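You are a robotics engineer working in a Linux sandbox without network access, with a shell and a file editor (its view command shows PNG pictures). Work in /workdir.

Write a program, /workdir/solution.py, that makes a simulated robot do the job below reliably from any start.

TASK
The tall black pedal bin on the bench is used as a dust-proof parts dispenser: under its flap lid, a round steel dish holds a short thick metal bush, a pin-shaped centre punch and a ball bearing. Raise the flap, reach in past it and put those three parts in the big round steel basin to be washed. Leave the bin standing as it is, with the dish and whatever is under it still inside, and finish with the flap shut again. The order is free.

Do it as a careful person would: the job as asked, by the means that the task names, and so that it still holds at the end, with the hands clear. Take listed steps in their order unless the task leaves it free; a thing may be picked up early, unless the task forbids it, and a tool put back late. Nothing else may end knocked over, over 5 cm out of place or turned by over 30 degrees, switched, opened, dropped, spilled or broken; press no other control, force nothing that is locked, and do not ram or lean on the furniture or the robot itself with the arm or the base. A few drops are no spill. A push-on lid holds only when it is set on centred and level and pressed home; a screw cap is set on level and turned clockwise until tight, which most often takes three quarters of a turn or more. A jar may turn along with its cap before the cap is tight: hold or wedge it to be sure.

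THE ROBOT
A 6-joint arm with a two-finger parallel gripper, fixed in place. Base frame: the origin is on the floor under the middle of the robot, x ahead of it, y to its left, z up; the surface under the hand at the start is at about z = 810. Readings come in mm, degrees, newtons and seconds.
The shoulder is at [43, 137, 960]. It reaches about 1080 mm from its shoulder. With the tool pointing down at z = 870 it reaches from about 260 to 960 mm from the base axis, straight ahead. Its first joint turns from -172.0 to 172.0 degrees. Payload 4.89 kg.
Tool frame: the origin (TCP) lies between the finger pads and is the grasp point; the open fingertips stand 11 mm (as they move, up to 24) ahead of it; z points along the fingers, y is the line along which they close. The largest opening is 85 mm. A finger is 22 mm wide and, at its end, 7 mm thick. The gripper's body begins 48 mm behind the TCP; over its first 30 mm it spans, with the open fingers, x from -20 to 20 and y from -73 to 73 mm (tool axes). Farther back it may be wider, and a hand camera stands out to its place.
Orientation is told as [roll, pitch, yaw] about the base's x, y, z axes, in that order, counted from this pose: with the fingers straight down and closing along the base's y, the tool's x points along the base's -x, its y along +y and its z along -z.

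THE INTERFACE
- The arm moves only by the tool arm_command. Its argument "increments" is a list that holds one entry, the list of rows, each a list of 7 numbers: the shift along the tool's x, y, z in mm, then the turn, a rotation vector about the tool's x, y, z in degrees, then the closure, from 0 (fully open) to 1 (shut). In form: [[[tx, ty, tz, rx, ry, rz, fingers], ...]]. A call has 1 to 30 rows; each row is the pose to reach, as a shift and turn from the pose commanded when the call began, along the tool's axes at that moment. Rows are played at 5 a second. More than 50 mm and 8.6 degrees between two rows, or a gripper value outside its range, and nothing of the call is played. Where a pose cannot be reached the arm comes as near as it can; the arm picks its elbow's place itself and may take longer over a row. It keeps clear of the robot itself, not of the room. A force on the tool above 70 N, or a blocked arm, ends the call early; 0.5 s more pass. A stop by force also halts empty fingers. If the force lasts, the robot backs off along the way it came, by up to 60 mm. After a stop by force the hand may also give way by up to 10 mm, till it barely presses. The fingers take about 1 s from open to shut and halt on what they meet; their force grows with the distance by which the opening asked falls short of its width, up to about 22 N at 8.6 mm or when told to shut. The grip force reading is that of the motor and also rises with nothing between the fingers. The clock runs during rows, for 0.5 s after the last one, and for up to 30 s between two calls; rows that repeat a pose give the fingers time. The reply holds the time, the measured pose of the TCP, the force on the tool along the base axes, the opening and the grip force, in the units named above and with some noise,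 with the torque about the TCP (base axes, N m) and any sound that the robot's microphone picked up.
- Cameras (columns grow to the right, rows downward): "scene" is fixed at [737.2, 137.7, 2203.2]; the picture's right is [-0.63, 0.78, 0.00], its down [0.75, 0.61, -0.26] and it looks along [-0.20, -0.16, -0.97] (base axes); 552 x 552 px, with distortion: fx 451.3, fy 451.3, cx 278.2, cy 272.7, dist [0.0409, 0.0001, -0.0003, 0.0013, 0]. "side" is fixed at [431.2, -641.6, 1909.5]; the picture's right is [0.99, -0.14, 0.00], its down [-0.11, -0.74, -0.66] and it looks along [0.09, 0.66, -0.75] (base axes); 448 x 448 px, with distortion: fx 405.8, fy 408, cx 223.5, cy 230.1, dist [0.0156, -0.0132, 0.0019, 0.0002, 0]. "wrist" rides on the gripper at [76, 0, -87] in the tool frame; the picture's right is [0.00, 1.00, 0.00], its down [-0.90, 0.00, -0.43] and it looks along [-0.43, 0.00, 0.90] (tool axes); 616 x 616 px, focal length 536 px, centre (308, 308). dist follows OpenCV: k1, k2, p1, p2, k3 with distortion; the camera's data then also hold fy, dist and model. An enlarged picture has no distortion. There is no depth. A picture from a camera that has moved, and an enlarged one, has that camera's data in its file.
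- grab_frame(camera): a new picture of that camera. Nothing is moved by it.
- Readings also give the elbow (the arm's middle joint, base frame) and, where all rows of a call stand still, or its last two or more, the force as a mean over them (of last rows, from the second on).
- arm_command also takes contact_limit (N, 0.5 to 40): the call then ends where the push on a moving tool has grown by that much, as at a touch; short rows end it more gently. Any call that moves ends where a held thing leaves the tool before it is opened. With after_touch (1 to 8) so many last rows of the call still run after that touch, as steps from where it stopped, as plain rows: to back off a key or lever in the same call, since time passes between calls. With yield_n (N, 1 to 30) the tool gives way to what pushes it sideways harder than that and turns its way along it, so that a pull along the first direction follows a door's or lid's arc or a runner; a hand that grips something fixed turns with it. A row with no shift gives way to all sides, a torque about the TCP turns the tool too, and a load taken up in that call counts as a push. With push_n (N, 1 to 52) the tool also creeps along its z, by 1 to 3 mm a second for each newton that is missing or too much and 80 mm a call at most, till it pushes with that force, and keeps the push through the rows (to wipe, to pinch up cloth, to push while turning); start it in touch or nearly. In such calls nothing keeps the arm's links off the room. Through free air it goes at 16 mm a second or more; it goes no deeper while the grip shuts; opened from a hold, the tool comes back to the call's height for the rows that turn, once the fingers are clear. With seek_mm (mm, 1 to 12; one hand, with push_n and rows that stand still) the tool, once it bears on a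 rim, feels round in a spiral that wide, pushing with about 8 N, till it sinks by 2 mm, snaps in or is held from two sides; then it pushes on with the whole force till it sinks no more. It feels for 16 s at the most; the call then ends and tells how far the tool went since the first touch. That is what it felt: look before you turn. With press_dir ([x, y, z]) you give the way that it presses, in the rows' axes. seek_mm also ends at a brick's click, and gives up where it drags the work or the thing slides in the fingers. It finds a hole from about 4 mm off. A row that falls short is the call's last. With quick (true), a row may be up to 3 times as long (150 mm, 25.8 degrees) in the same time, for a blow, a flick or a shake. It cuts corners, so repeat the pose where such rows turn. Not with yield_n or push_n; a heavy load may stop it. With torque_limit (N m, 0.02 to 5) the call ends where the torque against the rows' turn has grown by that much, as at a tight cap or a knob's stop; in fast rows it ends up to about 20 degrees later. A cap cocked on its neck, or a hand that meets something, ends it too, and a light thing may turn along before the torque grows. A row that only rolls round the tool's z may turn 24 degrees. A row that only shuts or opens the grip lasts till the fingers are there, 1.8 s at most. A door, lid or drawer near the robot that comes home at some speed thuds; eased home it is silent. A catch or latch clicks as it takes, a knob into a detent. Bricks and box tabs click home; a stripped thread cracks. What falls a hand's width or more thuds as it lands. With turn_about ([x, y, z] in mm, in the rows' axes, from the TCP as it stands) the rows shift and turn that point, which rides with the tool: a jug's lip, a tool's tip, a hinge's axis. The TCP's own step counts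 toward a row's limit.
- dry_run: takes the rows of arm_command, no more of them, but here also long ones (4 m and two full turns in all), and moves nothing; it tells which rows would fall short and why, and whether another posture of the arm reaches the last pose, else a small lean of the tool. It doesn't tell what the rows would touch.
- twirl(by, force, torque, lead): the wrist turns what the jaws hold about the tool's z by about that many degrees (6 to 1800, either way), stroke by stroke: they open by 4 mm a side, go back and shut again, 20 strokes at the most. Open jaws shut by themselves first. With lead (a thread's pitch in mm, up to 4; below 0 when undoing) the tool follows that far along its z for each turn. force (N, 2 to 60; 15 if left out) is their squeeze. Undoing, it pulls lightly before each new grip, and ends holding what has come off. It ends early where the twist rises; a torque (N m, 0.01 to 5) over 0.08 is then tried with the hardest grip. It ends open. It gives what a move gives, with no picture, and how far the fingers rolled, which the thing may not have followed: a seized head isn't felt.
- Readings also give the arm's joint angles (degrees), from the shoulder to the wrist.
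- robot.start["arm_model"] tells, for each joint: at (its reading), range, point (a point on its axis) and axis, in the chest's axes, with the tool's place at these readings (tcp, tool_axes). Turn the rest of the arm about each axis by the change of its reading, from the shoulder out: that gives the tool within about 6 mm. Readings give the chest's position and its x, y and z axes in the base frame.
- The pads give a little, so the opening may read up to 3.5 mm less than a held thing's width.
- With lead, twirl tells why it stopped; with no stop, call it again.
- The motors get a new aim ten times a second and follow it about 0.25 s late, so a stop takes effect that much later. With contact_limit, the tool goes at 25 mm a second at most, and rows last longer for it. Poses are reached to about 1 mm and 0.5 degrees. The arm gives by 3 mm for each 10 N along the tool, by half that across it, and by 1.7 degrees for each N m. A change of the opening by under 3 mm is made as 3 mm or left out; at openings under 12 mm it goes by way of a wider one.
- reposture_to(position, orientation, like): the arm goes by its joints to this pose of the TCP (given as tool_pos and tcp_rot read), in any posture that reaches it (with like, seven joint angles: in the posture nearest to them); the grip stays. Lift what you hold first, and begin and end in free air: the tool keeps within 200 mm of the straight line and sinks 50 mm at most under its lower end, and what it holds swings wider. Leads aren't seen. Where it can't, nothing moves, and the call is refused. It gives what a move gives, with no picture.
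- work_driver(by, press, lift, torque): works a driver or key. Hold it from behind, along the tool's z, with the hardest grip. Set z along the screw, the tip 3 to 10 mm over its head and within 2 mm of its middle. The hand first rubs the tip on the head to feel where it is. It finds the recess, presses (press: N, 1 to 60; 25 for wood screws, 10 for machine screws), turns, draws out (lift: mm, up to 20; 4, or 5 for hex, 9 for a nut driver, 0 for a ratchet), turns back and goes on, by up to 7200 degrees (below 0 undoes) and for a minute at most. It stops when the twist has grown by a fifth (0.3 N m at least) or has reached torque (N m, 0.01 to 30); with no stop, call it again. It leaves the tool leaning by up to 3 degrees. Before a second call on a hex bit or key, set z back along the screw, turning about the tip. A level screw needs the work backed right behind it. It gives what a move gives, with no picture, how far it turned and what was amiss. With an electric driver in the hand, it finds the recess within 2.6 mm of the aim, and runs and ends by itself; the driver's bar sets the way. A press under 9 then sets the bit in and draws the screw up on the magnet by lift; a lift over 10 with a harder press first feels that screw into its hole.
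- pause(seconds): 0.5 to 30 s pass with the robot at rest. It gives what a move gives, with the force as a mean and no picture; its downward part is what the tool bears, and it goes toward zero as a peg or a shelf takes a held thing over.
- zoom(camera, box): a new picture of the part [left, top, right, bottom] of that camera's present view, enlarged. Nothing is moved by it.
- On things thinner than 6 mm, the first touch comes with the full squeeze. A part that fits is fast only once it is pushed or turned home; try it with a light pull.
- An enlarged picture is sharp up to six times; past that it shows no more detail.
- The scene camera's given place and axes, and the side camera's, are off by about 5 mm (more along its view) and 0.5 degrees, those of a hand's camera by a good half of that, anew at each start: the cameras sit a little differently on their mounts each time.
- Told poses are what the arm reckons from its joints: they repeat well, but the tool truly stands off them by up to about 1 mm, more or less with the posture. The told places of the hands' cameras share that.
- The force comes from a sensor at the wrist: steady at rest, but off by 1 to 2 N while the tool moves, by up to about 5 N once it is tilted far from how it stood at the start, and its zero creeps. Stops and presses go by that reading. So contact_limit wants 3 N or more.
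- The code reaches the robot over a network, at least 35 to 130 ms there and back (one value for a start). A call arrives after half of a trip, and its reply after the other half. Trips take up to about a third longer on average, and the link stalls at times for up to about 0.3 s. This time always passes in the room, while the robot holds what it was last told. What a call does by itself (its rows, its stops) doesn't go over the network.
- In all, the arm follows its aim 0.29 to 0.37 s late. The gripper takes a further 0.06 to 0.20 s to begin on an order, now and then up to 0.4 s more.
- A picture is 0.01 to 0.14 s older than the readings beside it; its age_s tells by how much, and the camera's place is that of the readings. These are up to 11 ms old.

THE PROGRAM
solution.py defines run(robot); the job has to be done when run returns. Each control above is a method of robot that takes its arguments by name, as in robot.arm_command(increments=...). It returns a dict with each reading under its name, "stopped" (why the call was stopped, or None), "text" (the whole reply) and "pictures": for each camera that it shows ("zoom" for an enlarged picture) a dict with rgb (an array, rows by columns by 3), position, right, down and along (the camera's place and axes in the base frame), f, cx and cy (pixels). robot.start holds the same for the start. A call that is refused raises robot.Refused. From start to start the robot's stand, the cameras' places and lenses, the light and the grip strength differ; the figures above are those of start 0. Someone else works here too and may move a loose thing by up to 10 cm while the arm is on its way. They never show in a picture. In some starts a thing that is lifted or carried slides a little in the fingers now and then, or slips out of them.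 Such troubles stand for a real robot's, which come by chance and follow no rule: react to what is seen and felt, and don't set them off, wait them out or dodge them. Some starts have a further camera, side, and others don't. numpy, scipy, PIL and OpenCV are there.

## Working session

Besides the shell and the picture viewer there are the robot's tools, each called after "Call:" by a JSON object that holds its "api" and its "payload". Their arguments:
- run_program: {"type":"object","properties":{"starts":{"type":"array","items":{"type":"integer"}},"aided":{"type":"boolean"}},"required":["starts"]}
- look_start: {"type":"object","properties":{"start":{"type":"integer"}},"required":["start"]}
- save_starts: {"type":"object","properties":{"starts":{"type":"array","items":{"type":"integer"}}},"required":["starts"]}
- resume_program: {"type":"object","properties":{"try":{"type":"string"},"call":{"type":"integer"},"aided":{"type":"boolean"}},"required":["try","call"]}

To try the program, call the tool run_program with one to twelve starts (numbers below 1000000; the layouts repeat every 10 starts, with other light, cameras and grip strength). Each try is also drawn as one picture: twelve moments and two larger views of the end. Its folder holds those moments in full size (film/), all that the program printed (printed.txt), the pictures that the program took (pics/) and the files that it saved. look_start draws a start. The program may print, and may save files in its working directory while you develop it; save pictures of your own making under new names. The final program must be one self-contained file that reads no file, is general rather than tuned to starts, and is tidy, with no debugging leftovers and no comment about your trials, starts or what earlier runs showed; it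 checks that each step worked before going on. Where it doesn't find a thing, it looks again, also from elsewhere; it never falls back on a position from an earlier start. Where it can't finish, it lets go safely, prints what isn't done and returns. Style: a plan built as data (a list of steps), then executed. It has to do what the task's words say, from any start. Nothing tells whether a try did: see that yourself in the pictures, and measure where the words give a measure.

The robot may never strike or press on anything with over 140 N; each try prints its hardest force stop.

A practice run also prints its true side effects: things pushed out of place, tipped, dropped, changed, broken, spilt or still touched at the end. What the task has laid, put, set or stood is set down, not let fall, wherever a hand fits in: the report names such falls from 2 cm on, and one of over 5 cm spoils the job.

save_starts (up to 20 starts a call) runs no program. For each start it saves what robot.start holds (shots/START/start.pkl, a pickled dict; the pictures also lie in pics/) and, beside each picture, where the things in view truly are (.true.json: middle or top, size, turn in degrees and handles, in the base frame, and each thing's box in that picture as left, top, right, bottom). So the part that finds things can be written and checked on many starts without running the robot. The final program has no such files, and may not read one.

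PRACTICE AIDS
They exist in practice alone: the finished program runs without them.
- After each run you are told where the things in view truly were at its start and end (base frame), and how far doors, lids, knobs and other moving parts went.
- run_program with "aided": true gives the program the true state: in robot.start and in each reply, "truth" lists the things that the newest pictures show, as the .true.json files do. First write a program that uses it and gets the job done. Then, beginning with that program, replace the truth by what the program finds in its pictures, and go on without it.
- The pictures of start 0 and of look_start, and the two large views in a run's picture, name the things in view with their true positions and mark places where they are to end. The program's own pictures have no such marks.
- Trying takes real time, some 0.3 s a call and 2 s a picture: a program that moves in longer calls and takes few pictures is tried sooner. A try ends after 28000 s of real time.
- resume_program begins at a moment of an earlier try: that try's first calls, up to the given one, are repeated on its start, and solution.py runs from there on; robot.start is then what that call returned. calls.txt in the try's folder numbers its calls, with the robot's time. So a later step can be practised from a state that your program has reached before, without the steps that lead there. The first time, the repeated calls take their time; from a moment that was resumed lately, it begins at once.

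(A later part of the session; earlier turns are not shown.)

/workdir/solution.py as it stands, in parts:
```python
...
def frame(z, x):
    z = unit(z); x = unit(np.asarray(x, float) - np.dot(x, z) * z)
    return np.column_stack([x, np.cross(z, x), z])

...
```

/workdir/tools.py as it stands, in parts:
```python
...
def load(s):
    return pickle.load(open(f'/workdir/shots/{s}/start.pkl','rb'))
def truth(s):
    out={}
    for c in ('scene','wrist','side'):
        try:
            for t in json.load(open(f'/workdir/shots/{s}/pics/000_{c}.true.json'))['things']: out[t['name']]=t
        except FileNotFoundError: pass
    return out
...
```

View /workdir/v.png

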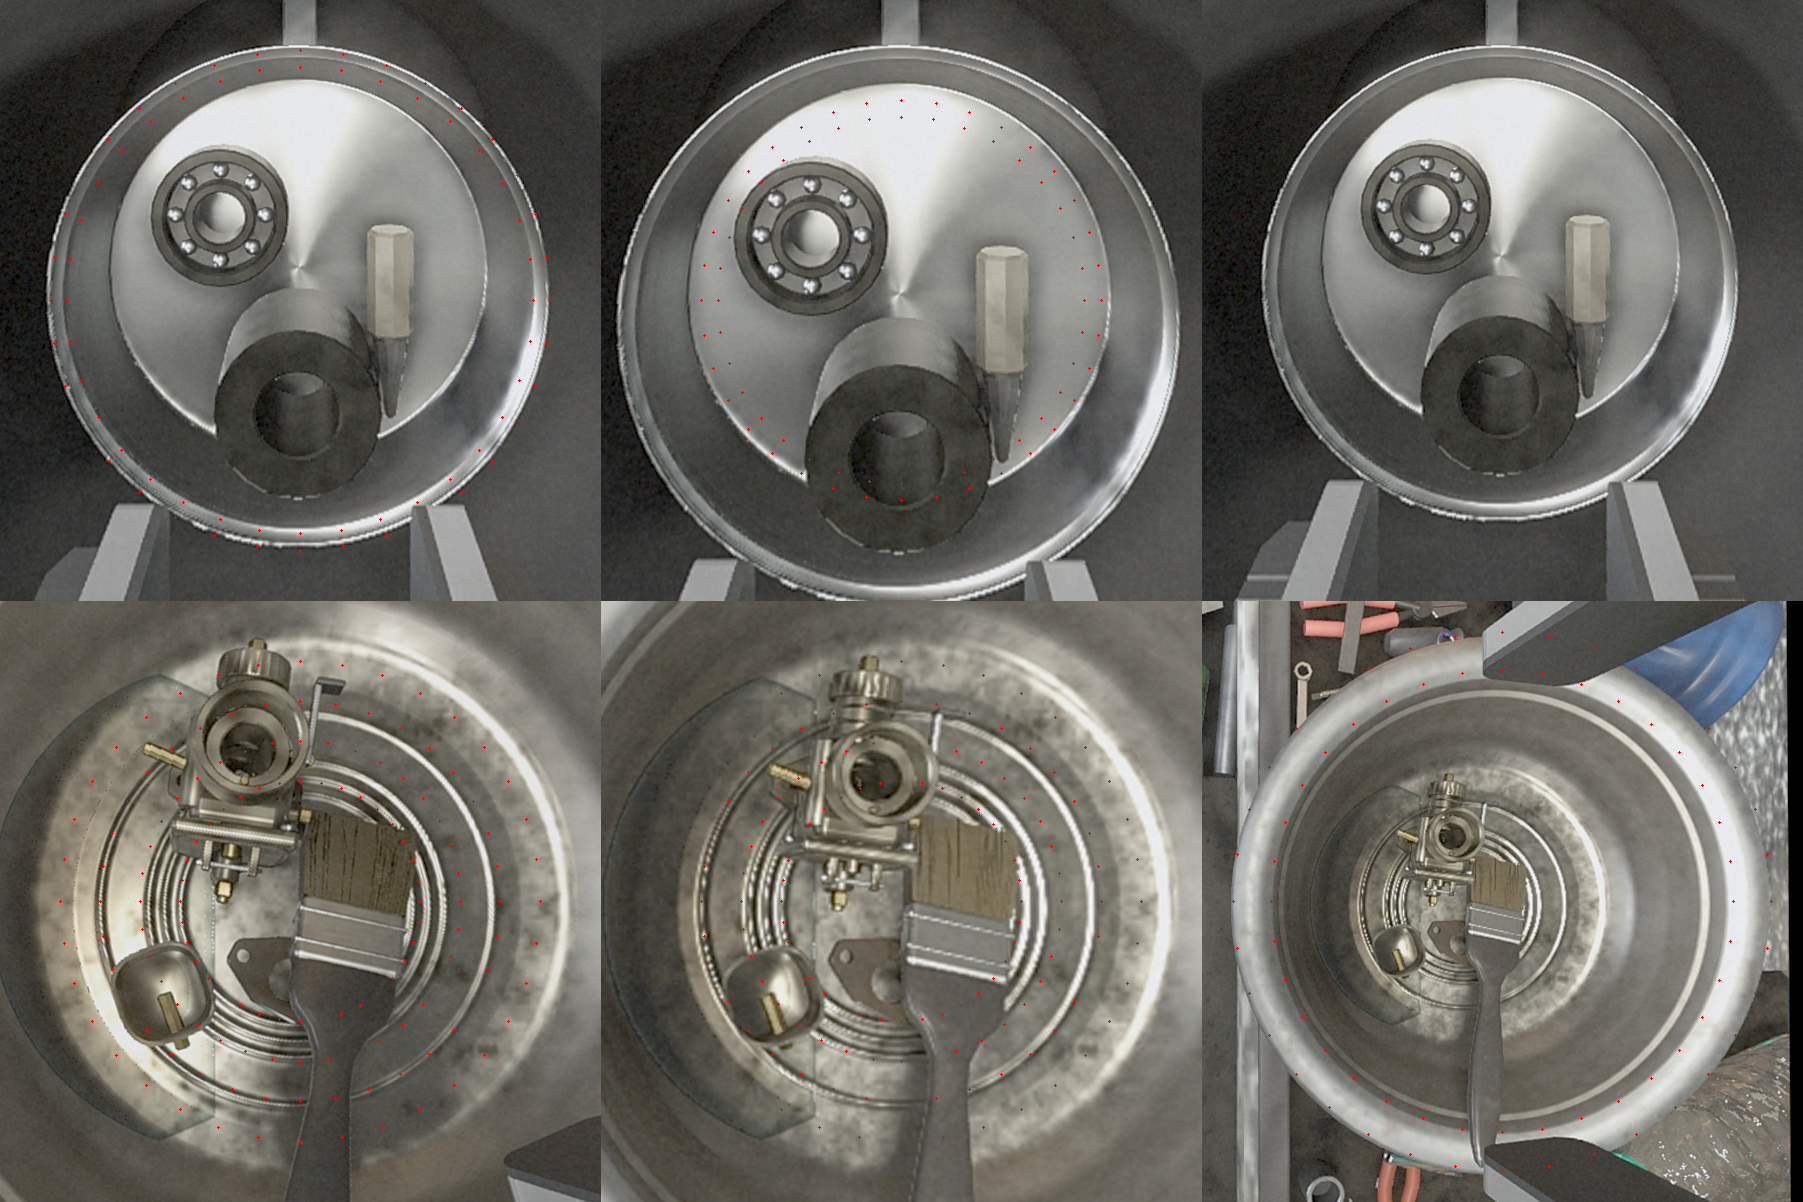

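```bash
cd /workdir; mkdir -p src; cat > src/a_core.py <<'EOF'
"""Move a bush, a centre punch and a ball bearing from the dish in a pedal bin to a steel basin.

Lengths are in mm, angles in degrees, places in the robot's base frame.
"""
import math
from dataclasses import dataclass

import cv2
import numpy as np
from scipy import ndimage
from scipy.optimize import least_squares
from scipy.spatial.transform import Rotation

UP = np.array([0.0, 0.0, 1.0])
FLAT = np.array([1.0, 1.0, 0.0])

# The hand.
MAX_OPENING = 85.0
TIP_REACH = ([0, 14, 28, 42, 56, 70, 85], [23.8, 24.2, 23.6, 22.0, 19.7, 16.0, 10.8])
CAMERA_PLACE = np.array([76.0, 0.0, -87.0])
CAMERA_LEAN = 25.5

# The bin. Heights count from the middle of the shut flap's edge, where the hinge and the tab lie.
BENCH_Z = 810.0
FLAP_HEIGHT = 351.0
FLAP_RADIUS = 125.0
FLAP_EDGE_TOP = 4.0
FLAP_DOME = 32.0
FLAP_OPEN = 92.0
HINGE_BACK, HINGE_DOWN = 126.0, 2.0
TAB_OUT, TAB_HALF_WIDTH, TAB_THICKNESS = 145.0, 35.0, 6.0
BIN_INNER_RADIUS, BIN_RIM_DOWN = 117.0, 6.0

# The dish, with heights counted from its floor, and the basin, counted from its floor too.
DISH_DOWN = 113.0
DISH_RADIUS, DISH_FLOOR_RADIUS, DISH_HEIGHT = 75.0, 63.0, 27.0
BASIN_RADIUS, BASIN_FLOOR_RADIUS, BASIN_HEIGHT = 215.0, 125.0, 98.0


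class Trouble(Exception):
    """A step could not be done."""


# ---------------------------------------------------------------- geometry

def unit(v):
    v = np.asarray(v, float)
    return v / np.linalg.norm(v)


def heading(degrees):
    a = math.radians(degrees)
    return np.array([math.cos(a), math.sin(a), 0.0])


def bearing_of(v):
    return math.degrees(math.atan2(v[1], v[0]))


def turn(axis, degrees):
    return cv2.Rodrigues(unit(axis) * math.radians(degrees))[0]


def axes_from(z, x):
    """Axes as columns, with that z and an x as near as can be to the one given."""
    z = unit(z)
    x = unit(np.asarray(x, float) - np.dot(x, z) * z)
    return np.column_stack([x, np.cross(z, x), z])


def angle_between(a, b):
    return math.degrees(np.linalg.norm(cv2.Rodrigues(a.T @ b)[0]))


def tip_reach(opening):
    """How far the fingertips stand ahead of the TCP."""
    return float(np.interp(opening, *TIP_REACH))


def straight(start, end, step=40.0, swing=7.0):
    """Poses along the straight way from one pose (place, axes) to another."""
    (p0, r0), (p1, r1) = start, end
    spin = Rotation.from_matrix(r0.T @ r1).as_rotvec()
    n = max(1, math.ceil(np.linalg.norm(p1 - p0) / step), math.ceil(math.degrees(np.linalg.norm(spin)) / swing))
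    return [(p0 + (p1 - p0) * k / n, r0 @ cv2.Rodrigues(spin * k / n)[0]) for k in range(1, n + 1)]


def cylinder_distance(points, centre, axis, radius, low, high):
    """Signed distance of points from a solid cylinder that spans low to high along its axis."""
    d = points - centre
    along = d @ axis
    out = np.linalg.norm(d - along[:, None] * axis, axis=1) - radius
    over = np.maximum(low - along, along - high)
    return np.hypot(np.maximum(out, 0), np.maximum(over, 0)) + np.minimum(np.maximum(out, over), 0)


@dataclass
class Bin:
    centre: np.ndarray
    front: np.ndarray
    flap: float = 0.0

    @property
    def axis(self):
        return np.cross(self.front, UP)

    @property
    def hinge(self):
        return self.centre - HINGE_BACK * self.front - HINGE_DOWN * UP

    def swung(self, pose, angle):
        """Where a pose that is fixed to the shut flap gets to with the flap at that angle."""
        r = turn(self.axis, angle)
        return self.hinge + r @ (pose[0] - self.hinge), r @ pose[1]

    def distance(self, points, hollow=False):
        centre, axes = self.swung((self.centre, np.eye(3)), self.flap)
        flap = cylinder_distance(points, centre, axes[:, 2], FLAP_RADIUS, -5.0, FLAP_DOME)
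        tab = centre + axes @ self.front * (TAB_OUT - TAB_HALF_WIDTH)
        flap = np.minimum(flap, cylinder_distance(points, tab, axes[:, 2], TAB_HALF_WIDTH + 8, -4.0, 4.0))
        body = cylinder_distance(points, self.centre, UP, FLAP_RADIUS, -FLAP_HEIGHT, -BIN_RIM_DOWN)
        if hollow:
            d = points - self.centre
            out = np.hypot(d[:, 0], d[:, 1])
            wall = np.maximum(BIN_INNER_RADIUS - out, out - FLAP_RADIUS)
            body = np.where(d[:, 2] > -BIN_RIM_DOWN, np.hypot(np.maximum(wall, 0), d[:, 2] + BIN_RIM_DOWN), wall)
        return np.minimum(flap, body)


@dataclass
class Basin:
    floor: np.ndarray
    normal: np.ndarray

    @property
    def axes(self):
        return axes_from(self.normal, self.floor * FLAT)

    @property
    def rim(self):
        return self.floor + BASIN_HEIGHT * self.normal


# ---------------------------------------------------------------- the arm

class Kinematics:
    """The arm's joints, as robot.start tells them."""

    def __init__(self, start):
        model = start["arm_model"]
        self.used = [i for i, a in enumerate(model["axis"]) if np.linalg.norm(a) > 0.5]
        chest, origin = np.array(start["chest axes"], float).T, np.array(start["chest position"], float)
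        self.home = np.array(model["at"], float)[self.used]
        self.low, self.high = np.array(model["range"], float)[self.used].T
        self.points = np.array(model["point"], float)[self.used] @ chest.T + origin
        self.axes = np.array([unit(chest @ np.array(model["axis"][i])) for i in self.used])
        self.tcp = chest @ np.array(model["tcp"], float) + origin
        self.tool = Rotation.from_matrix(chest @ np.array(model["tool_axes"], float).T).as_matrix()

    def forward(self, joints):
        r, t, points, axes = np.eye(3), np.zeros(3), [], []
        for point, axis, angle in zip(self.points, self.axes, np.radians(joints - self.home)):
            points.append(r @ point + t)
            axes.append(r @ axis)
            step = cv2.Rodrigues(axis * angle)[0]
            t, r = t + r @ (point - step @ point), r @ step
        return r @ self.tcp + t, r @ self.tool, np.array(points), np.array(axes)

    def inverse(self, pose, seed, rounds=12):
        joints = np.array(seed, float)
        for _ in range(rounds):
            p, r, points, axes = self.forward(joints)
            error = np.r_[pose[0] - p, 200 * cv2.Rodrigues(pose[1] @ r.T)[0].ravel()]
            if np.linalg.norm(error) < 0.3:
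                return joints
            jacobian = np.hstack([np.cross(axes, p - points), 200 * axes]).T
            step = np.degrees(np.linalg.solve(jacobian.T @ jacobian + 20 * np.eye(6), jacobian.T @ error))
            joints += step * min(1.0, 20 / np.abs(step).max())
        return None

    def allowed(self, joints):
        """Within the joints' ranges, with the elbow bent and the wrist off its singular pose."""
        return (joints is not None and np.all(joints > self.low + 3) and np.all(joints < self.high - 3)
                and joints[2] > 12 and 15 < joints[4] < 160)

    def solve(self, pose):
        """Joint angles for a pose, in the posture that the arm started in, or None."""
        seed = self.home.copy()
        seed[0] += bearing_of(pose[0]) - bearing_of(self.tcp)
        seed[5] += bearing_of(pose[1][:, 0]) * -1 + bearing_of(self.forward(seed)[1][:, 0])
        joints = self.inverse(pose, seed, rounds=40)
        if joints is not None:
            joints[5] = (joints[5] + 180) % 360 - 180
        return joints if self.allowed(joints) else None

    def follow(self, poses, joints):
        """Joint angles along a path of poses, or None where the arm cannot follow it."""
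        track = []
        for pose in poses:
            joints = self.inverse(pose, joints)
            if not self.allowed(joints):
                return None
            track.append(joints)
        return track

    def link_balls(self, joints):
        """Balls (x, y, z, radius) that cover the arm's links."""
        p, r, points, axes = self.forward(joints)
        wrist = p - 242 * r[:, 2]
        elbow = points[2] + 137 * axes[1]
        spans = [(points[1], elbow, 70), (elbow, points[2], 70), (points[2], points[3], 52),
                 (points[3] + 15 * axes[3], points[4], 52), (points[4] + 15 * axes[4], wrist, 52),
                 (wrist - 15 * r[:, 2], p - 150 * r[:, 2], 48)]
        return np.array([[*(a + (b - a) * k), radius] for a, b, radius in spans for k in np.linspace(0, 1, 6)])


def hand_balls(pose, opening):
    """Balls (x, y, z, radius) that cover the hand and its camera."""
    side, tip = opening / 2, tip_reach(opening)
    balls = [(0, 0, -55, 28), (0, 0, -100, 42), (0, 0, -135, 42), (86, 0, -95, 20), (-40, 0, -90, 22)]
    for s in (-1, 1):
        balls += [(0, s * (side + 4), tip - 10, 12), (0, s * (side + 8), tip - 28, 14),
                  (0, s * (side + 16), tip - 46, 18), (0, s * (side / 2 + 36), -46, 18), (0, s * 56, -68, 18)]
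    balls = np.array(balls, float)
    balls[:, :3] = balls[:, :3] @ pose[1].T + pose[0]
    return balls


class Arm:
    """The robot's controls, in poses of the base frame."""

    def __init__(self, robot):
        self.robot = robot
        self.kin = Kinematics(robot.start)
        self.closure = 0.0
        self.read(robot.start)

    def read(self, reply):
        self.reply = reply
        self.place = np.array(reply["tool_pos"], float)
        self.axes = Rotation.from_euler("xyz", reply["tcp_rot"], degrees=True).as_matrix() @ np.diag([-1.0, 1.0, -1.0])
        self.joints = np.array(reply["joint angles"], float)[self.kin.used]
        self.opening = float(reply["width"])
        self.force = np.array(reply.get("mean force", reply["ft_force"]), float)
        self.halted = reply["stopped"] or ("out of reach" if "out of reach" in reply["text"] else None)

    @property
    def pose(self):
        return self.place, self.axes

    def play(self, poses, **options):
        """Go through the poses, five a second. Returns whether the arm got through them all."""
        for first in range(0, len(poses), 30):
            rows = [[*(self.axes.T @ (p - self.place)), *Rotation.from_matrix(self.axes.T @ r).as_rotvec(degrees=True),
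                     self.closure] for p, r in poses[first:first + 30]]
            self.read(self.robot.arm_command(increments=[np.round(rows, 3).tolist()], **options))
            if self.halted:
                return False
        return True

    def line(self, place, axes=None, step=40.0, **options):
        return self.play(straight(self.pose, (place, self.axes if axes is None else axes), step), **options)

    def settle(self, pose):
        """Take up what is left between the measured pose and the one wanted."""
        for _ in range(2):
            if np.linalg.norm(pose[0] - self.place) > 0.8 or angle_between(pose[1], self.axes) > 0.4:
                self.line(*pose)

    def fingers(self, opening):
        self.closure = float(np.clip(1 - opening / MAX_OPENING, 0, 1))
        self.play([self.pose] * 2)

    def wait(self, seconds=0.5):
        self.read(self.robot.pause(seconds=seconds))
EOF
cat > src/aided.py <<'EOF'

import pickle
def tr(r): return {t['name']: t for t in r['truth']}

class Job:
    def __init__(self, robot):
        self.robot = robot; self.arm = Arm(robot); self.kin = self.arm.kin
        self.T = {}; self.note(robot.start); self.log = []
    def note(self, r): self.T.update(tr(r))
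    def show(self, tag):
        a = self.arm; r = a.reply
        print(tag, r['time_s'], r['tool_pos'], 'F', r['ft_force'], 'w', r['width'], r['grip_force'], a.joints.round(0).tolist(), a.halted, [l for l in r['text'].split('\n') if 'sound' in l or 'heard' in l])
    def snap(self, tag, cam='wrist'):
        r = self.robot.grab_frame(camera=cam); self.note(r)
        self.log.append(dict(tag=tag, pic=r['pictures'][cam], reply={k: v for k, v in self.arm.reply.items() if k not in ('pictures',)}, truth=dict(self.T)))
    def room(self, joints):
        p, r, _, _ = self.kin.forward(joints)
        b = np.vstack([self.kin.link_balls(joints)[6:], hand_balls((p, r), self.arm.opening)])
        return min((self.bin.distance(b[:, :3]) - b[:, 3]).min(), (b[:, 2] - b[:, 3]).min() - 1000)
    def travel(self, pose):
        a = self.arm
        goal = self.kin.solve(pose)
        if goal is None: raise Trouble(f'reach {pose}')
        best = None
        away = self.bin.front
        for off in [None, 60 * UP, 100 * away + 40 * UP, 130 * UP, 180 * away + 80 * UP]:
            keys = [a.joints, goal]
            if off is not None:
                mid = self.kin.forward((a.joints + goal) / 2)
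                q = self.kin.inverse((mid[0] + off, mid[1]), (a.joints + goal) / 2, 30)
                if not self.kin.allowed(q): continue
                keys = [a.joints, q, goal]
            qs = []
            for q0, q1 in zip(keys, keys[1:]):
                n = 1
                while True:
                    seg = [q0 + (q1 - q0) * k / n for k in range(n + 1)]
                    ps = [self.kin.forward(q)[:2] for q in seg]
                    m = max(max(np.linalg.norm(x[0] - y[0]) / 38, angle_between(x[1], y[1]) / 7.5) for x, y in zip(ps, ps[1:]))
                    if m <= 1: break
                    n = math.ceil(n * m)
                qs += seg[1:]
            c = min(self.room(q) for q in qs)
            if best is None or c > best[0] + 3: best = c, qs, off
            if c > min(30, self.room(goal) - 3, self.room(a.joints) - 3): break
        print('   travel clearance', round(best[0]), best[2], len(best[1]))
        ok = a.play([self.kin.forward(q)[:2] for q in best[1][:-1]] + [pose])
        if not ok: self.show('HALT')
        else: a.settle(pose)
        return ok
    def look(self, target, dist, side, lean):
        """camera at dist from target, on the side given; tool leaning by lean away from vertical"""
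        R = turn(np.cross(side, UP), lean) @ axes_from(-UP, side)
        view = R @ np.array([-math.sin(math.radians(CAMERA_LEAN)), 0, math.cos(math.radians(CAMERA_LEAN))])
        return target - view * dist - R @ CAMERA_PLACE, R
    def run(self):
        a = self.arm; T = self.T
        lid = T['pedal bin lid']
        c = np.array(lid['centre']); u = unit((np.array(lid['handles'][0]) - c) * FLAT)
        self.bin = B = Bin(np.array([*(np.array(lid['pivot']) + 126 * u)[:2], 1161.]), u)
        bs = T['steel basin']; n = unit(UP - heading(bs['yaw'] + 90) * math.tan(math.radians(10)))
        basin = Basin(np.array(bs['centre']) - 51 * n, n)
        a.line(a.place + 110 * UP)
        self.snap('survey', 'scene')
        inward = -unit(basin.floor * FLAT)
        self.travel(self.look(basin.rim + inward * -30, 440, inward, 0)); self.show('basin1'); self.snap('basin1'); self.snap('survey2', 'scene')
        self.travel(self.look(basin.floor, 340, inward, 0)); self.show('basin2'); self.snap('basin2')
        out = unit(B.centre * FLAT); left = np.cross(UP, out)
        for k, s in enumerate((left, -left)):
            self.travel(self.look(B.centre, 310, s, CAMERA_LEAN)); self.show('lid'); self.snap(f'lid{k}')
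        a.fingers(30)
        Rs = turn(UP, 45) @ axes_from(-u, -B.axis)
        p = B.centre + u * 135 - B.axis * 20 - Rs[:, 2] * 24
        self.travel((p - Rs[:, 2] * 45, Rs)); self.show('pre'); self.snap('pre')
        a.line(p, contact_limit=6); self.show('in')
        a.line(p - 22 * UP, step=2, contact_limit=3); self.show('touch')
        print('TABZ', a.place[2] + a.opening / 2 - 3)
        a.line(p); a.fingers(14); self.show('cage')
        a.play([B.swung((p, Rs), t) for t in np.linspace(0, 93.5, 29)[1:]]); self.show('open')
        a.fingers(34); a.line(a.place - a.axes[:, 2] * 40); B.flap = 92
        a.line(a.place + u * 70)
        a.fingers(85)
        floor = B.centre - DISH_DOWN * UP
        for k, ang in enumerate((0, -80, 80)):
            pose = self.look(floor, 270 if k == 0 else 290, turn(UP, ang) @ u, 0)
            if self.kin.solve(pose) is None: print('no view', ang); continue
            self.travel(pose); self.show('dish'); self.snap(f'dish{k}')
        E = basin.axes
        spots = {'swing arm bush': (95, 0), 'ball bearing': (70, -62), 'centre punch': (72, 62)}
        for name, wid, low in (('swing arm bush', 46, 19), ('ball bearing', 42, 3), ('centre punch', 14, 2.5)):
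          for attempt in range(3):
            self.travel(self.look(floor, 270, u, 0)); self.snap('before ' + name)
            t = T[name]; q = np.array(t['centre']); print(t)
            if np.linalg.norm((q - floor)[:2]) > 70: print('LOST'); break
            q[2] = t['foot_top_z'][0]
            if name == 'centre punch':
                d = heading(t['yaw']); q -= d * 9; xs = [d, -d]
            else:
                d = unit((floor - q) * FLAT); xs = [d, turn(UP, 20) @ d, turn(UP, -20) @ d, -d]
            for x in xs:
                G = (q + UP * (low + tip_reach(wid)), axes_from(-UP, x))
                if self.kin.solve(G) is not None: break
            hb = hand_balls(G, wid + 14); print('  wall clearance', (B.distance(hb[:, :3], True) - hb[:, 3]).min())
            a.fingers(wid + 14)
            H = (G[0] * FLAT + UP * 1215, G[1])
            self.travel(H); self.snap('hover ' + name)
            a.line(G[0] + 55 * UP, G[1]); a.settle((G[0] + 55 * UP, G[1])); self.snap('close ' + name); print(T[name]['centre'])
            a.line(*G, step=5, contact_limit=5); self.show('down')
            a.fingers(0); self.show('grip')
            ok = a.line(a.place + 40 * UP, step=10) and a.line(*H); self.show('lifted')
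            self.snap('held ' + name); print(T[name])
            sp = basin.floor + E[:, 0] * spots[name][0] + E[:, 1] * spots[name][1]
            R = axes_from(-n, inward)
            P = sp + n * (low + tip_reach(wid))
            ok = ok and self.travel((P + 170 * n, R)); self.show('carried')
            if not ok or a.opening < wid - 6:
                print('SLIP', a.reply['text'])
                a.wait(2); print(a.reply['text']); self.snap('slip'); self.snap('slip', 'scene'); print(T[name])
                a.fingers(85); a.line(a.place * FLAT + UP * max(1230, a.place[2])); self.snap('slip2'); print(T[name])
                continue
            self.snap('over ' + name); print(T[name])
            a.line(P + 25 * n, R); self.show('near')
            a.line(P - 12 * n, R, step=2, contact_limit=3); self.show('touch'); print('   gap', (a.place - P) @ n)
            a.fingers(wid + 10); a.line(P + 40 * n, step=10); a.line(P + 170 * n); a.fingers(85)
            self.snap('placed ' + name); print(T[name])
            break
        self.travel(self.look(basin.floor, 340, inward, 0)); self.snap('basin3')
        self.travel(self.look(floor, 270, u, 0)); self.snap('empty')
        a.fingers(34)
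        top = B.swung((p, Rs), 92)
        self.travel((top[0] - top[1][:, 2] * 45, top[1])); self.show('pre'); self.snap('pretop')
        a.line(*top, contact_limit=6); self.show('in')
        a.fingers(14)
        a.play([B.swung((p, Rs), t) for t in np.linspace(92, 4, 29)[1:]]); self.show('nearly')
        a.line(p - 10 * UP, Rs, step=2, contact_limit=4); self.show('shut')
        a.fingers(30); a.line(p - Rs[:, 2] * 50); a.fingers(85)
        self.travel(self.look(B.centre, 310, -left, CAMERA_LEAN)); self.snap('lidend')

def run(robot):
    j = Job(robot)
    try: j.run()
    finally:
        for e in j.log: e['pic'] = dict(e['pic']); e['pic']['rgb'] = cv2.imencode('.png', e['pic']['rgb'])[1]
        pickle.dump(j.log, open('log.pkl', 'wb'))
EOF
cat src/a_core.py src/aided.py > solution.py
cat > t2.py <<'EOF'
from solution import *; from tools import *
st=load(0);k=Kinematics(st)
for y in range(0,360,45):
    print(y,k.solve((np.array([480,-310,1200.]),axes_from(-UP,heading(y)))))
EOF
python3 t2.py
```

```text
0 [-51.28685013   2.24247288  79.35275357  81.60853318  89.99518121
 128.71001884]
45 [-51.28483388   2.24540675  79.34969184  81.60840234  89.99518581
  83.71203507]
90 [-51.28205272   2.24621033  79.34885037  81.60836534  89.99519147
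  38.7148163 ]
135 [-51.28013557   2.24441294  79.35072212  81.60844395  89.99519488
  -6.28326644]
180 [-51.28020547   2.24106737  79.35421058  81.60859194  89.99519403
 -51.28333624]
225 [-51.2822217    2.23813335  79.35727221  81.60872255  89.99518943
 -96.28535245]
270 [ -51.2850032     2.2373297    79.35811363   81.60875943   89.99518377
 -141.28813401]
315 None
```

Call:
{"api": "run_program", "payload": {"starts": [0,1,2], "aided": true}}

```text
start 0: the program crashed; ended at 1 s after 2 calls; force stops 0; side effects: none; picture: runs/005_start0/film.png
truly, at the start (base frame, mm): pedal bin lid middle [480.0, -309.0, 1173.0], turned to -0.0 degrees (shut 0.0, open 94.0); steel basin middle [833.0, 262.0, 904.0], turned -90.0 degrees
truly, at the end (base frame, mm): pedal bin lid middle [480.0, -309.0, 1173.0], turned to -0.0 degrees (shut 0.0, open 94.0); steel basin middle [833.0, 262.0, 904.0], turned -90.0 degrees
truly, parts that move: pedal bin lid turns from 0 (shut) to 94 (open) degrees: -0 at the start, -0 to -0 on the way, -0 at the end
Traceback (most recent call last):
  File "solution.py", line 416, in run
    try: j.run()
         ~~~~~^^
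  File "solution.py", line 341, in run
    self.travel(self.look(basin.rim + inward * -30, 440, inward, 0)); self.show('basin1'); self.snap('basin1'); self.snap('survey2', 'scene')
    ~~~~~~~~~~~^^^^^^^^^^^^^^^^^^^^^^^^^^^^^^^^^^^^^^^^^^^^^^^^^^^^^
  File "solution.py", line 298, in travel
    if goal is None: raise Trouble(f'reach {pose}')
                     ^^^^^^^^^^^^^^^^^^^^^^^^^^^^^^
<run_path>.Trouble: reach (array([ 745.18211636,  237.20956026, 1260.42348951]), array([[-0.95482807, -0.29715882,  0.        ],
       [-0.29715882,  0.95482807,  0.        ],
       [ 0.        ,  0.        , -1.        ]]))

start 1: the program crashed; ended at 26 s after 16 calls; force stops 0; side effects: none; picture: runs/005_start1/film.png
truly, at the start (base frame, mm): pedal bin lid middle [523.0, 15.0, 1173.0], turned to -0.0 degrees (shut 0.0, open 94.0); steel basin middle [369.0, 668.0, 904.0], turned -45.0 degrees; pedal bin middle [523.0, 14.0, 982.0], turned -135.0 degrees; pedal middle [417.0, 120.0, 849.0], turned to -0.0 degrees (shut 0.0, open 6.0)
truly, at the end (base frame, mm): pedal bin lid middle [523.0, 15.0, 1173.0], turned to -0.0 degrees (shut 0.0, open 94.0); steel basin middle [369.0, 668.0, 904.0], turned -45.0 degrees
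truly, parts that move: pedal bin lid turns from 0 (shut) to 94 (open) degrees: -0 at the start, -0 to -0 on the way, -0 at the end; pedal turns from 0 (shut) to 6 (open) degrees: -0 at the start, -0 to -0 on the way, -0 at the end; choke lever turns from 0 (shut) to 60 (open) degrees: -0 at the start, -0 to -0 on the way, -0 at the end; pliers arm turns from 0 (shut) to 30 (open) degrees: 0 at the start, 0 to 0 on the way, 0 at the end
   travel clearance 119 None 21
basin1 8.3 [322.7, 589.3, 1260.5] F [0.4, -0.1, -0.2] w 85.1 0.0 [54.0, 24.0, 43.0, 67.0, 90.0, -6.0] None []
   travel clearance 61 None 6
basin2 10.4 [340.6, 613.0, 1073.1] F [0.0, 0.2, 0.5] w 85.1 0.0 [54.0, 24.0, 71.0, 95.0, 90.0, -7.0] None []
   travel clearance 53 None 25
lid 18.1 [523.0, -16.5, 1360.0] F [-0.5, 0.0, -0.4] w 85.1 0.1 [-31.0, 5.0, 50.0, 42.0, 69.0, 55.0] None []
   travel clearance 131 None 25
lid 23.9 [521.6, 45.6, 1359.9] F [1.2, -0.4, -0.2] w 85.1 0.1 [2.0, 3.0, 57.0, 60.0, 116.0, -90.0] None []
Traceback (most recent call last):
  File "solution.py", line 416, in run
    try: j.run()
         ~~~~~^^
  File "solution.py", line 349, in run
    self.travel((p - Rs[:, 2] * 45, Rs)); self.show('pre'); self.snap('pre')
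    ~~~~~~~~~~~^^^^^^^^^^^^^^^^^^^^^^^^^
  File "solution.py", line 298, in travel
    if goal is None: raise Trouble(f'reach {pose}')
                     ^^^^^^^^^^^^^^^^^^^^^^^^^^^^^^
<run_path>.Trouble: reach (array([ 343.42363208,   95.02343433, 1161.        ]), array([[ 0.00518128,  0.        ,  0.99998658],
       [-0.99998658,  0.        ,  0.00518128],
       [ 0.        , -1.        ,  0.        ]]))

start 2: the program crashed; ended at 21 s after 14 calls; force stops 0; side effects: none; picture: runs/005_start2/film.png
truly, at the start (base frame, mm): pedal bin lid middle [430.0, -359.0, 1173.0], turned to -0.0 degrees (shut 0.0, open 94.0); steel basin middle [783.0, 212.0, 904.0], turned -90.0 degrees; parts brush middle [786.0, 132.0, 914.0], turned -106.0 degrees; float bowl middle [725.0, 167.0, 856.0], turned -70.0 degrees; carburettor middle [747.0, 265.0, 892.0], turned 0.0 degrees; choke lever middle [779.0, 288.0, 918.0], turned to -0.0 degrees (shut 0.0, open 60.0)
truly, at the end (base frame, mm): pedal bin lid middle [430.0, -359.0, 1173.0], turned to -0.0 degrees (shut 0.0, open 94.0); steel basin middle [783.0, 212.0, 904.0], turned -90.0 degrees
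truly, parts that move: pedal bin lid turns from 0 (shut) to 94 (open) degrees: -0 at the start, -0 to -0 on the way, -0 at the end; choke lever turns from 0 (shut) to 60 (open) degrees: -0 at the start, -0 to -0 on the way, -0 at the end; pliers arm turns from 0 (shut) to 30 (open) degrees: 0 at the start, 0 to 0 on the way, 0 at the end
   travel clearance 248 None 6
basin1 3.3 [694.7, 190.6, 1260.4] F [-0.1, -0.2, -0.1] w 85.3 0.1 [5.0, 27.0, 38.0, 65.0, 90.0, -10.0] None []
   travel clearance 61 None 6
basin2 5.4 [723.2, 194.0, 1073.6] F [0.0, 0.3, 0.3] w 85.3 0.2 [5.0, 26.0, 68.0, 94.0, 90.0, -10.0] None []
   travel clearance 53 None 24
lid 12.0 [409.9, -383.4, 1359.4] F [-1.6, 0.2, 0.4] w 85.3 0.0 [-73.0, 16.0, 37.0, 38.0, 69.0, 54.0] None []
   travel clearance 131 None 26
lid 18.9 [449.5, -335.3, 1360.3] F [1.6, 0.0, -0.2] w 85.3 0.0 [-44.0, 9.0, 52.0, 62.0, 116.0, -95.0] None []
Traceback (most recent call last):
  File "solution.py", line 416, in run
    try: j.run()
         ~~~~~^^
  File "solution.py", line 349, in run
    self.travel((p - Rs[:, 2] * 45, Rs)); self.show('pre'); self.snap('pre')
    ~~~~~~~~~~~^^^^^^^^^^^^^^^^^^^^^^^^^
  File "solution.py", line 298, in travel
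    if goal is None: raise Trouble(f'reach {pose}')
                     ^^^^^^^^^^^^^^^^^^^^^^^^^^^^^^
<run_path>.Trouble: reach (array([ 361.2096321, -175.2096321, 1161.       ]), array([[-0.70710678,  0.        ,  0.70710678],
       [-0.70710678,  0.        , -0.70710678],
       [ 0.        , -1.        ,  0.        ]]))
```

```bash
cd /workdir; python3 - <<'EOF'
s=open('src/a_core.py').read()
i=s.index('class Kinematics:'); j=s.index('def hand_balls')
new='''class Kinematics:
    """The arm's joints, as robot.start tells them: a turret, three parallel joints and two more at the wrist."""

    def __init__(self, start):
        model = start["arm_model"]
        self.used = [i for i, a in enumerate(model["axis"]) if np.linalg.norm(a) > 0.5]
        chest, origin = np.array(start["chest axes"], float).T, np.array(start["chest position"], float)
        self.home = np.array(model["at"], float)[self.used]
        self.low, self.high = np.array(model["range"], float)[self.used].T
        self.points = p = np.array(model["point"], float)[self.used] @ chest.T + origin
        self.axes = a = np.array([unit(chest @ np.array(model["axis"][i])) for i in self.used])
        self.tcp = chest @ np.array(model["tcp"], float) + origin
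        self.tool = Rotation.from_matrix(chest @ np.array(model["tool_axes"], float).T).as_matrix()
        self.hand = float((self.tcp - p[4]) @ self.tool[:, 2])
        wrist = self.tcp - self.hand * self.tool[:, 2]
        self.sideways = float((wrist - p[0]) @ a[1])
        self.knuckle = float((p[3] - wrist) @ a[4])
        self.upper, self.fore = (float(np.linalg.norm(np.cross(p[i + 1] - p[i], a[1]))) for i in (1, 2))
        self.zero = self.home - self.angles((self.tcp, self.tool))

    def forward(self, joints):
        """The TCP's place and axes, and a point on each joint's axis with that axis."""
        r, t, points, axes = np.eye(3), np.zeros(3), [], []
        for point, axis, angle in zip(self.points, self.axes, np.radians(joints - self.home)):
            points.append(r @ point + t)
            axes.append(r @ axis)
            step = cv2.Rodrigues(axis * angle)[0]
            t, r = t + r @ (point - step @ point), r @ step
        return r @ self.tcp + t, r @ self.tool, np.array(points), np.array(axes)

    def angles(self, pose):
        """The six angles of the elbow-up posture, each up to a constant, or None."""
        x, y, z = pose[1].T
        wrist = pose[0] - self.hand * z - self.points[0]
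        out = math.hypot(wrist[0], wrist[1])
        if out < abs(self.sideways) + 1:
            return None
        turret = bearing_of(wrist) - math.degrees(math.asin(self.sideways / out))
        ahead, left = heading(turret), heading(turret + 90)
        if abs(z @ left) > 0.999:
            return None
        pin = unit(np.cross(left, z))
        end = wrist + self.knuckle * pin
        bend = ((end @ ahead) ** 2 + end[2] ** 2 - self.upper ** 2 - self.fore ** 2) / (2 * self.upper * self.fore)
        if abs(bend) > 1:
            return None
        elbow = math.acos(bend)
        shoulder = math.atan2(end @ ahead, end[2]) - math.atan2(self.fore * math.sin(elbow), self.upper + self.fore * bend)
        rest = [shoulder, elbow, shoulder + elbow - math.atan2(pin @ ahead, pin[2]), math.acos(z @ left),
                -math.atan2(pin @ y, pin @ x)]
        return np.array([turret, *np.degrees(rest)])

    def spare(self, joints):
        """How many degrees are left to the nearest joint limit, stretched elbow or singular wrist."""
        return min((joints - self.low).min(), (self.high - joints).min(), (joints[2] - 10) / 2,
                   joints[4] - 15, 160 - joints[4])

    def solve(self, pose):
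        """Joint angles for a pose, or None where the arm cannot take it."""
        angles = self.angles(pose)
        if angles is None:
            return None
        middle = (self.low + self.high) / 2
        joints = (angles + self.zero - middle + 180) % 360 - 180 + middle
        return joints if self.spare(joints) > 2 else None

    def follow(self, poses):
        """Joint angles along a path of poses, or None where the arm cannot follow it."""
        track = []
        for pose in poses:
            joints = self.solve(pose)
            if joints is None or (track and np.abs(joints - track[-1]).max() > 60):
                return None
            track.append(joints)
        return track

    def link_balls(self, joints):
        """Balls (x, y, z, radius) that cover the arm's links."""
        p, r, points, axes = self.forward(joints)
        wrist = p - self.hand * r[:, 2]
        elbow = points[2] + (points[1] - points[2]) @ axes[1] * axes[1]
        spans = [((points[1] + elbow) / 2, elbow, 70), (elbow, points[2], 70), (points[2], points[3], 52),
                 (points[3] + 15 * axes[3], points[4], 52), (points[4] + 15 * axes[4], wrist, 52),
                 (wrist - 15 * r[:, 2], p - 150 * r[:, 2], 48)]
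        return np.array([[*(a + (b - a) * k), radius] for a, b, radius in spans for k in np.linspace(0, 1, 6)])


'''
open('src/a_core.py','w').write(s[:i]+new+s[j:])
EOF
cat src/a_core.py src/aided.py > solution.py
cat > t2.py <<'EOF'
from solution import *; from tools import *
np.set_printoptions(suppress=True,linewidth=200)
for s in range(3):
    st=load(s);k=Kinematics(st)
    print(k.zero,k.hand,k.sideways,k.knuckle,k.upper,k.fore)
    rng=np.random.default_rng(0);e=[]
    for _ in range(300):
        q=rng.uniform([-90,-20,20,20,25,-160],[90,60,150,250,150,160]);p=k.forward(q)[:2];q2=k.solve(p)
        e.append(999 if q2 is None else np.abs(q2-q).max())
    print(np.percentile(e,[50,80,90,99]))
    lid=truth(s)['pedal bin lid'];c=np.array(lid['centre']);u=unit((np.array(lid['handles'][0])-c)*FLAT);B=Bin(c*FLAT+1161*UP,u)
    for skew in (15,20,25,30,35,40,45,50):
        Rs=turn(UP,skew)@axes_from(-u,-B.axis);p=B.centre+u*135-B.axis*20*skew/45-Rs[:,2]*24
        out=[]
        for ang,back in ((0,35),(0,0),(94,0),(94,35)):
            q=k.solve(B.swung((p-Rs[:,2]*back,Rs),ang));out.append(None if q is None else round(k.spare(q)))
        print(skew,out)
EOF
python3 t2.py
```

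```text
[ -0.00242741  -0.00208655  -0.01015319 -89.99949981  -0.00446876  -0.00534128] 242.04291701198918 133.99075925362106 100.00623653376914 425.027700113612 391.9978931332238
[ 0.00872374  0.01419125  0.02002338 38.27642304]
15 [None, 4, None, None]
20 [5, 11, None, None]
25 [12, 18, None, None]
30 [20, 22, 5, None]
35 [16, 18, 11, 3]
40 [12, 14, 15, 10]
45 [8, 11, 18, 14]
50 [4, 8, 21, 18]
[ -0.00147497  -0.00750153   0.00283407 -89.9987334    0.00332535   0.00124271] 241.98505006371215 133.97244520548404 100.08308148341611 424.97665908974665 391.9362948962098
[ 0.01133709  0.01822571  0.02634944 38.2685297 ]
15 [None, 9, None, None]
20 [9, 16, None, None]
25 [12, 12, 2, None]
30 [7, 8, 8, None]
35 [2, 4, 12, 3]
40 [None, None, 15, 9]
45 [None, None, 17, 12]
50 [None, None, 20, 15]
[ -0.00501763  -0.0064031    0.01335616 -89.98739709  -0.00589109  -0.00355671] 242.0599762427093 133.95566545289796 99.96526411460913 424.95523430526424 392.03946081814297
[ 0.00784774  0.01272642  0.01647924 38.20167405]
15 [9, 15, None, None]
20 [18, 20, None, None]
25 [15, 16, None, None]
30 [10, 13, None, None]
35 [6, 9, 4, None]
40 [2, 6, 9, None]
45 [None, 3, 13, 7]
50 [None, None, 16, 12]
```

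```bash
cd /workdir; python3 - <<'EOF'
s=open('src/aided.py').read()
s=s.replace("self.kin.inverse((mid[0] + off, mid[1]), (a.joints + goal) / 2, 30)","self.kin.solve((mid[0] + off, mid[1]))").replace("if not self.kin.allowed(q): continue","if q is None: continue")
s=s.replace("self.kin.link_balls(joints)[6:]","self.kin.link_balls(joints)")
s=s.replace("""self.travel(self.look(basin.rim + inward * -30, 440, inward, 0));""","""self.travel(next(p for p in (self.look(basin.rim + inward * -30, 440, inward, l) for l in (0, -6, -12, -18)) if self.kin.solve(p) is not None and self.kin.spare(self.kin.solve(p)) > 6));""")
s=s.replace("""        Rs = turn(UP, 45) @ axes_from(-u, -B.axis)
        p = B.centre + u * 135 - B.axis * 20 - Rs[:, 2] * 24
""","""        def tab(angle):
            skew = 25 + 21 * min(1, angle / 92)
            Rs = turn(UP, skew) @ axes_from(-u, -B.axis)
            p = B.centre + u * (133 + skew / 22) - B.axis * 17 - Rs[:, 2] * 24
            return B.swung((p, Rs), angle)
        p, Rs = tab(0)
""")
s=s.replace("B.swung((p, Rs), t) for","tab(t) for").replace("top = B.swung((p, Rs), 92)","top = tab(92)")
s=s.replace("Rs[:, 2] * 45","Rs[:, 2] * 35").replace("a.axes[:, 2] * 40)","a.axes[:, 2] * 33)").replace("top[1][:, 2] * 45","top[1][:, 2] * 33").replace("Rs[:, 2] * 50","Rs[:, 2] * 35")
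s=s.replace("a.line(a.place + u * 70)","a.line(a.place + u * 70 - 10 * UP)")
open('src/aided.py','w').write(s)
EOF
cat src/a_core.py src/aided.py > solution.py
```

```text
(no output)
```

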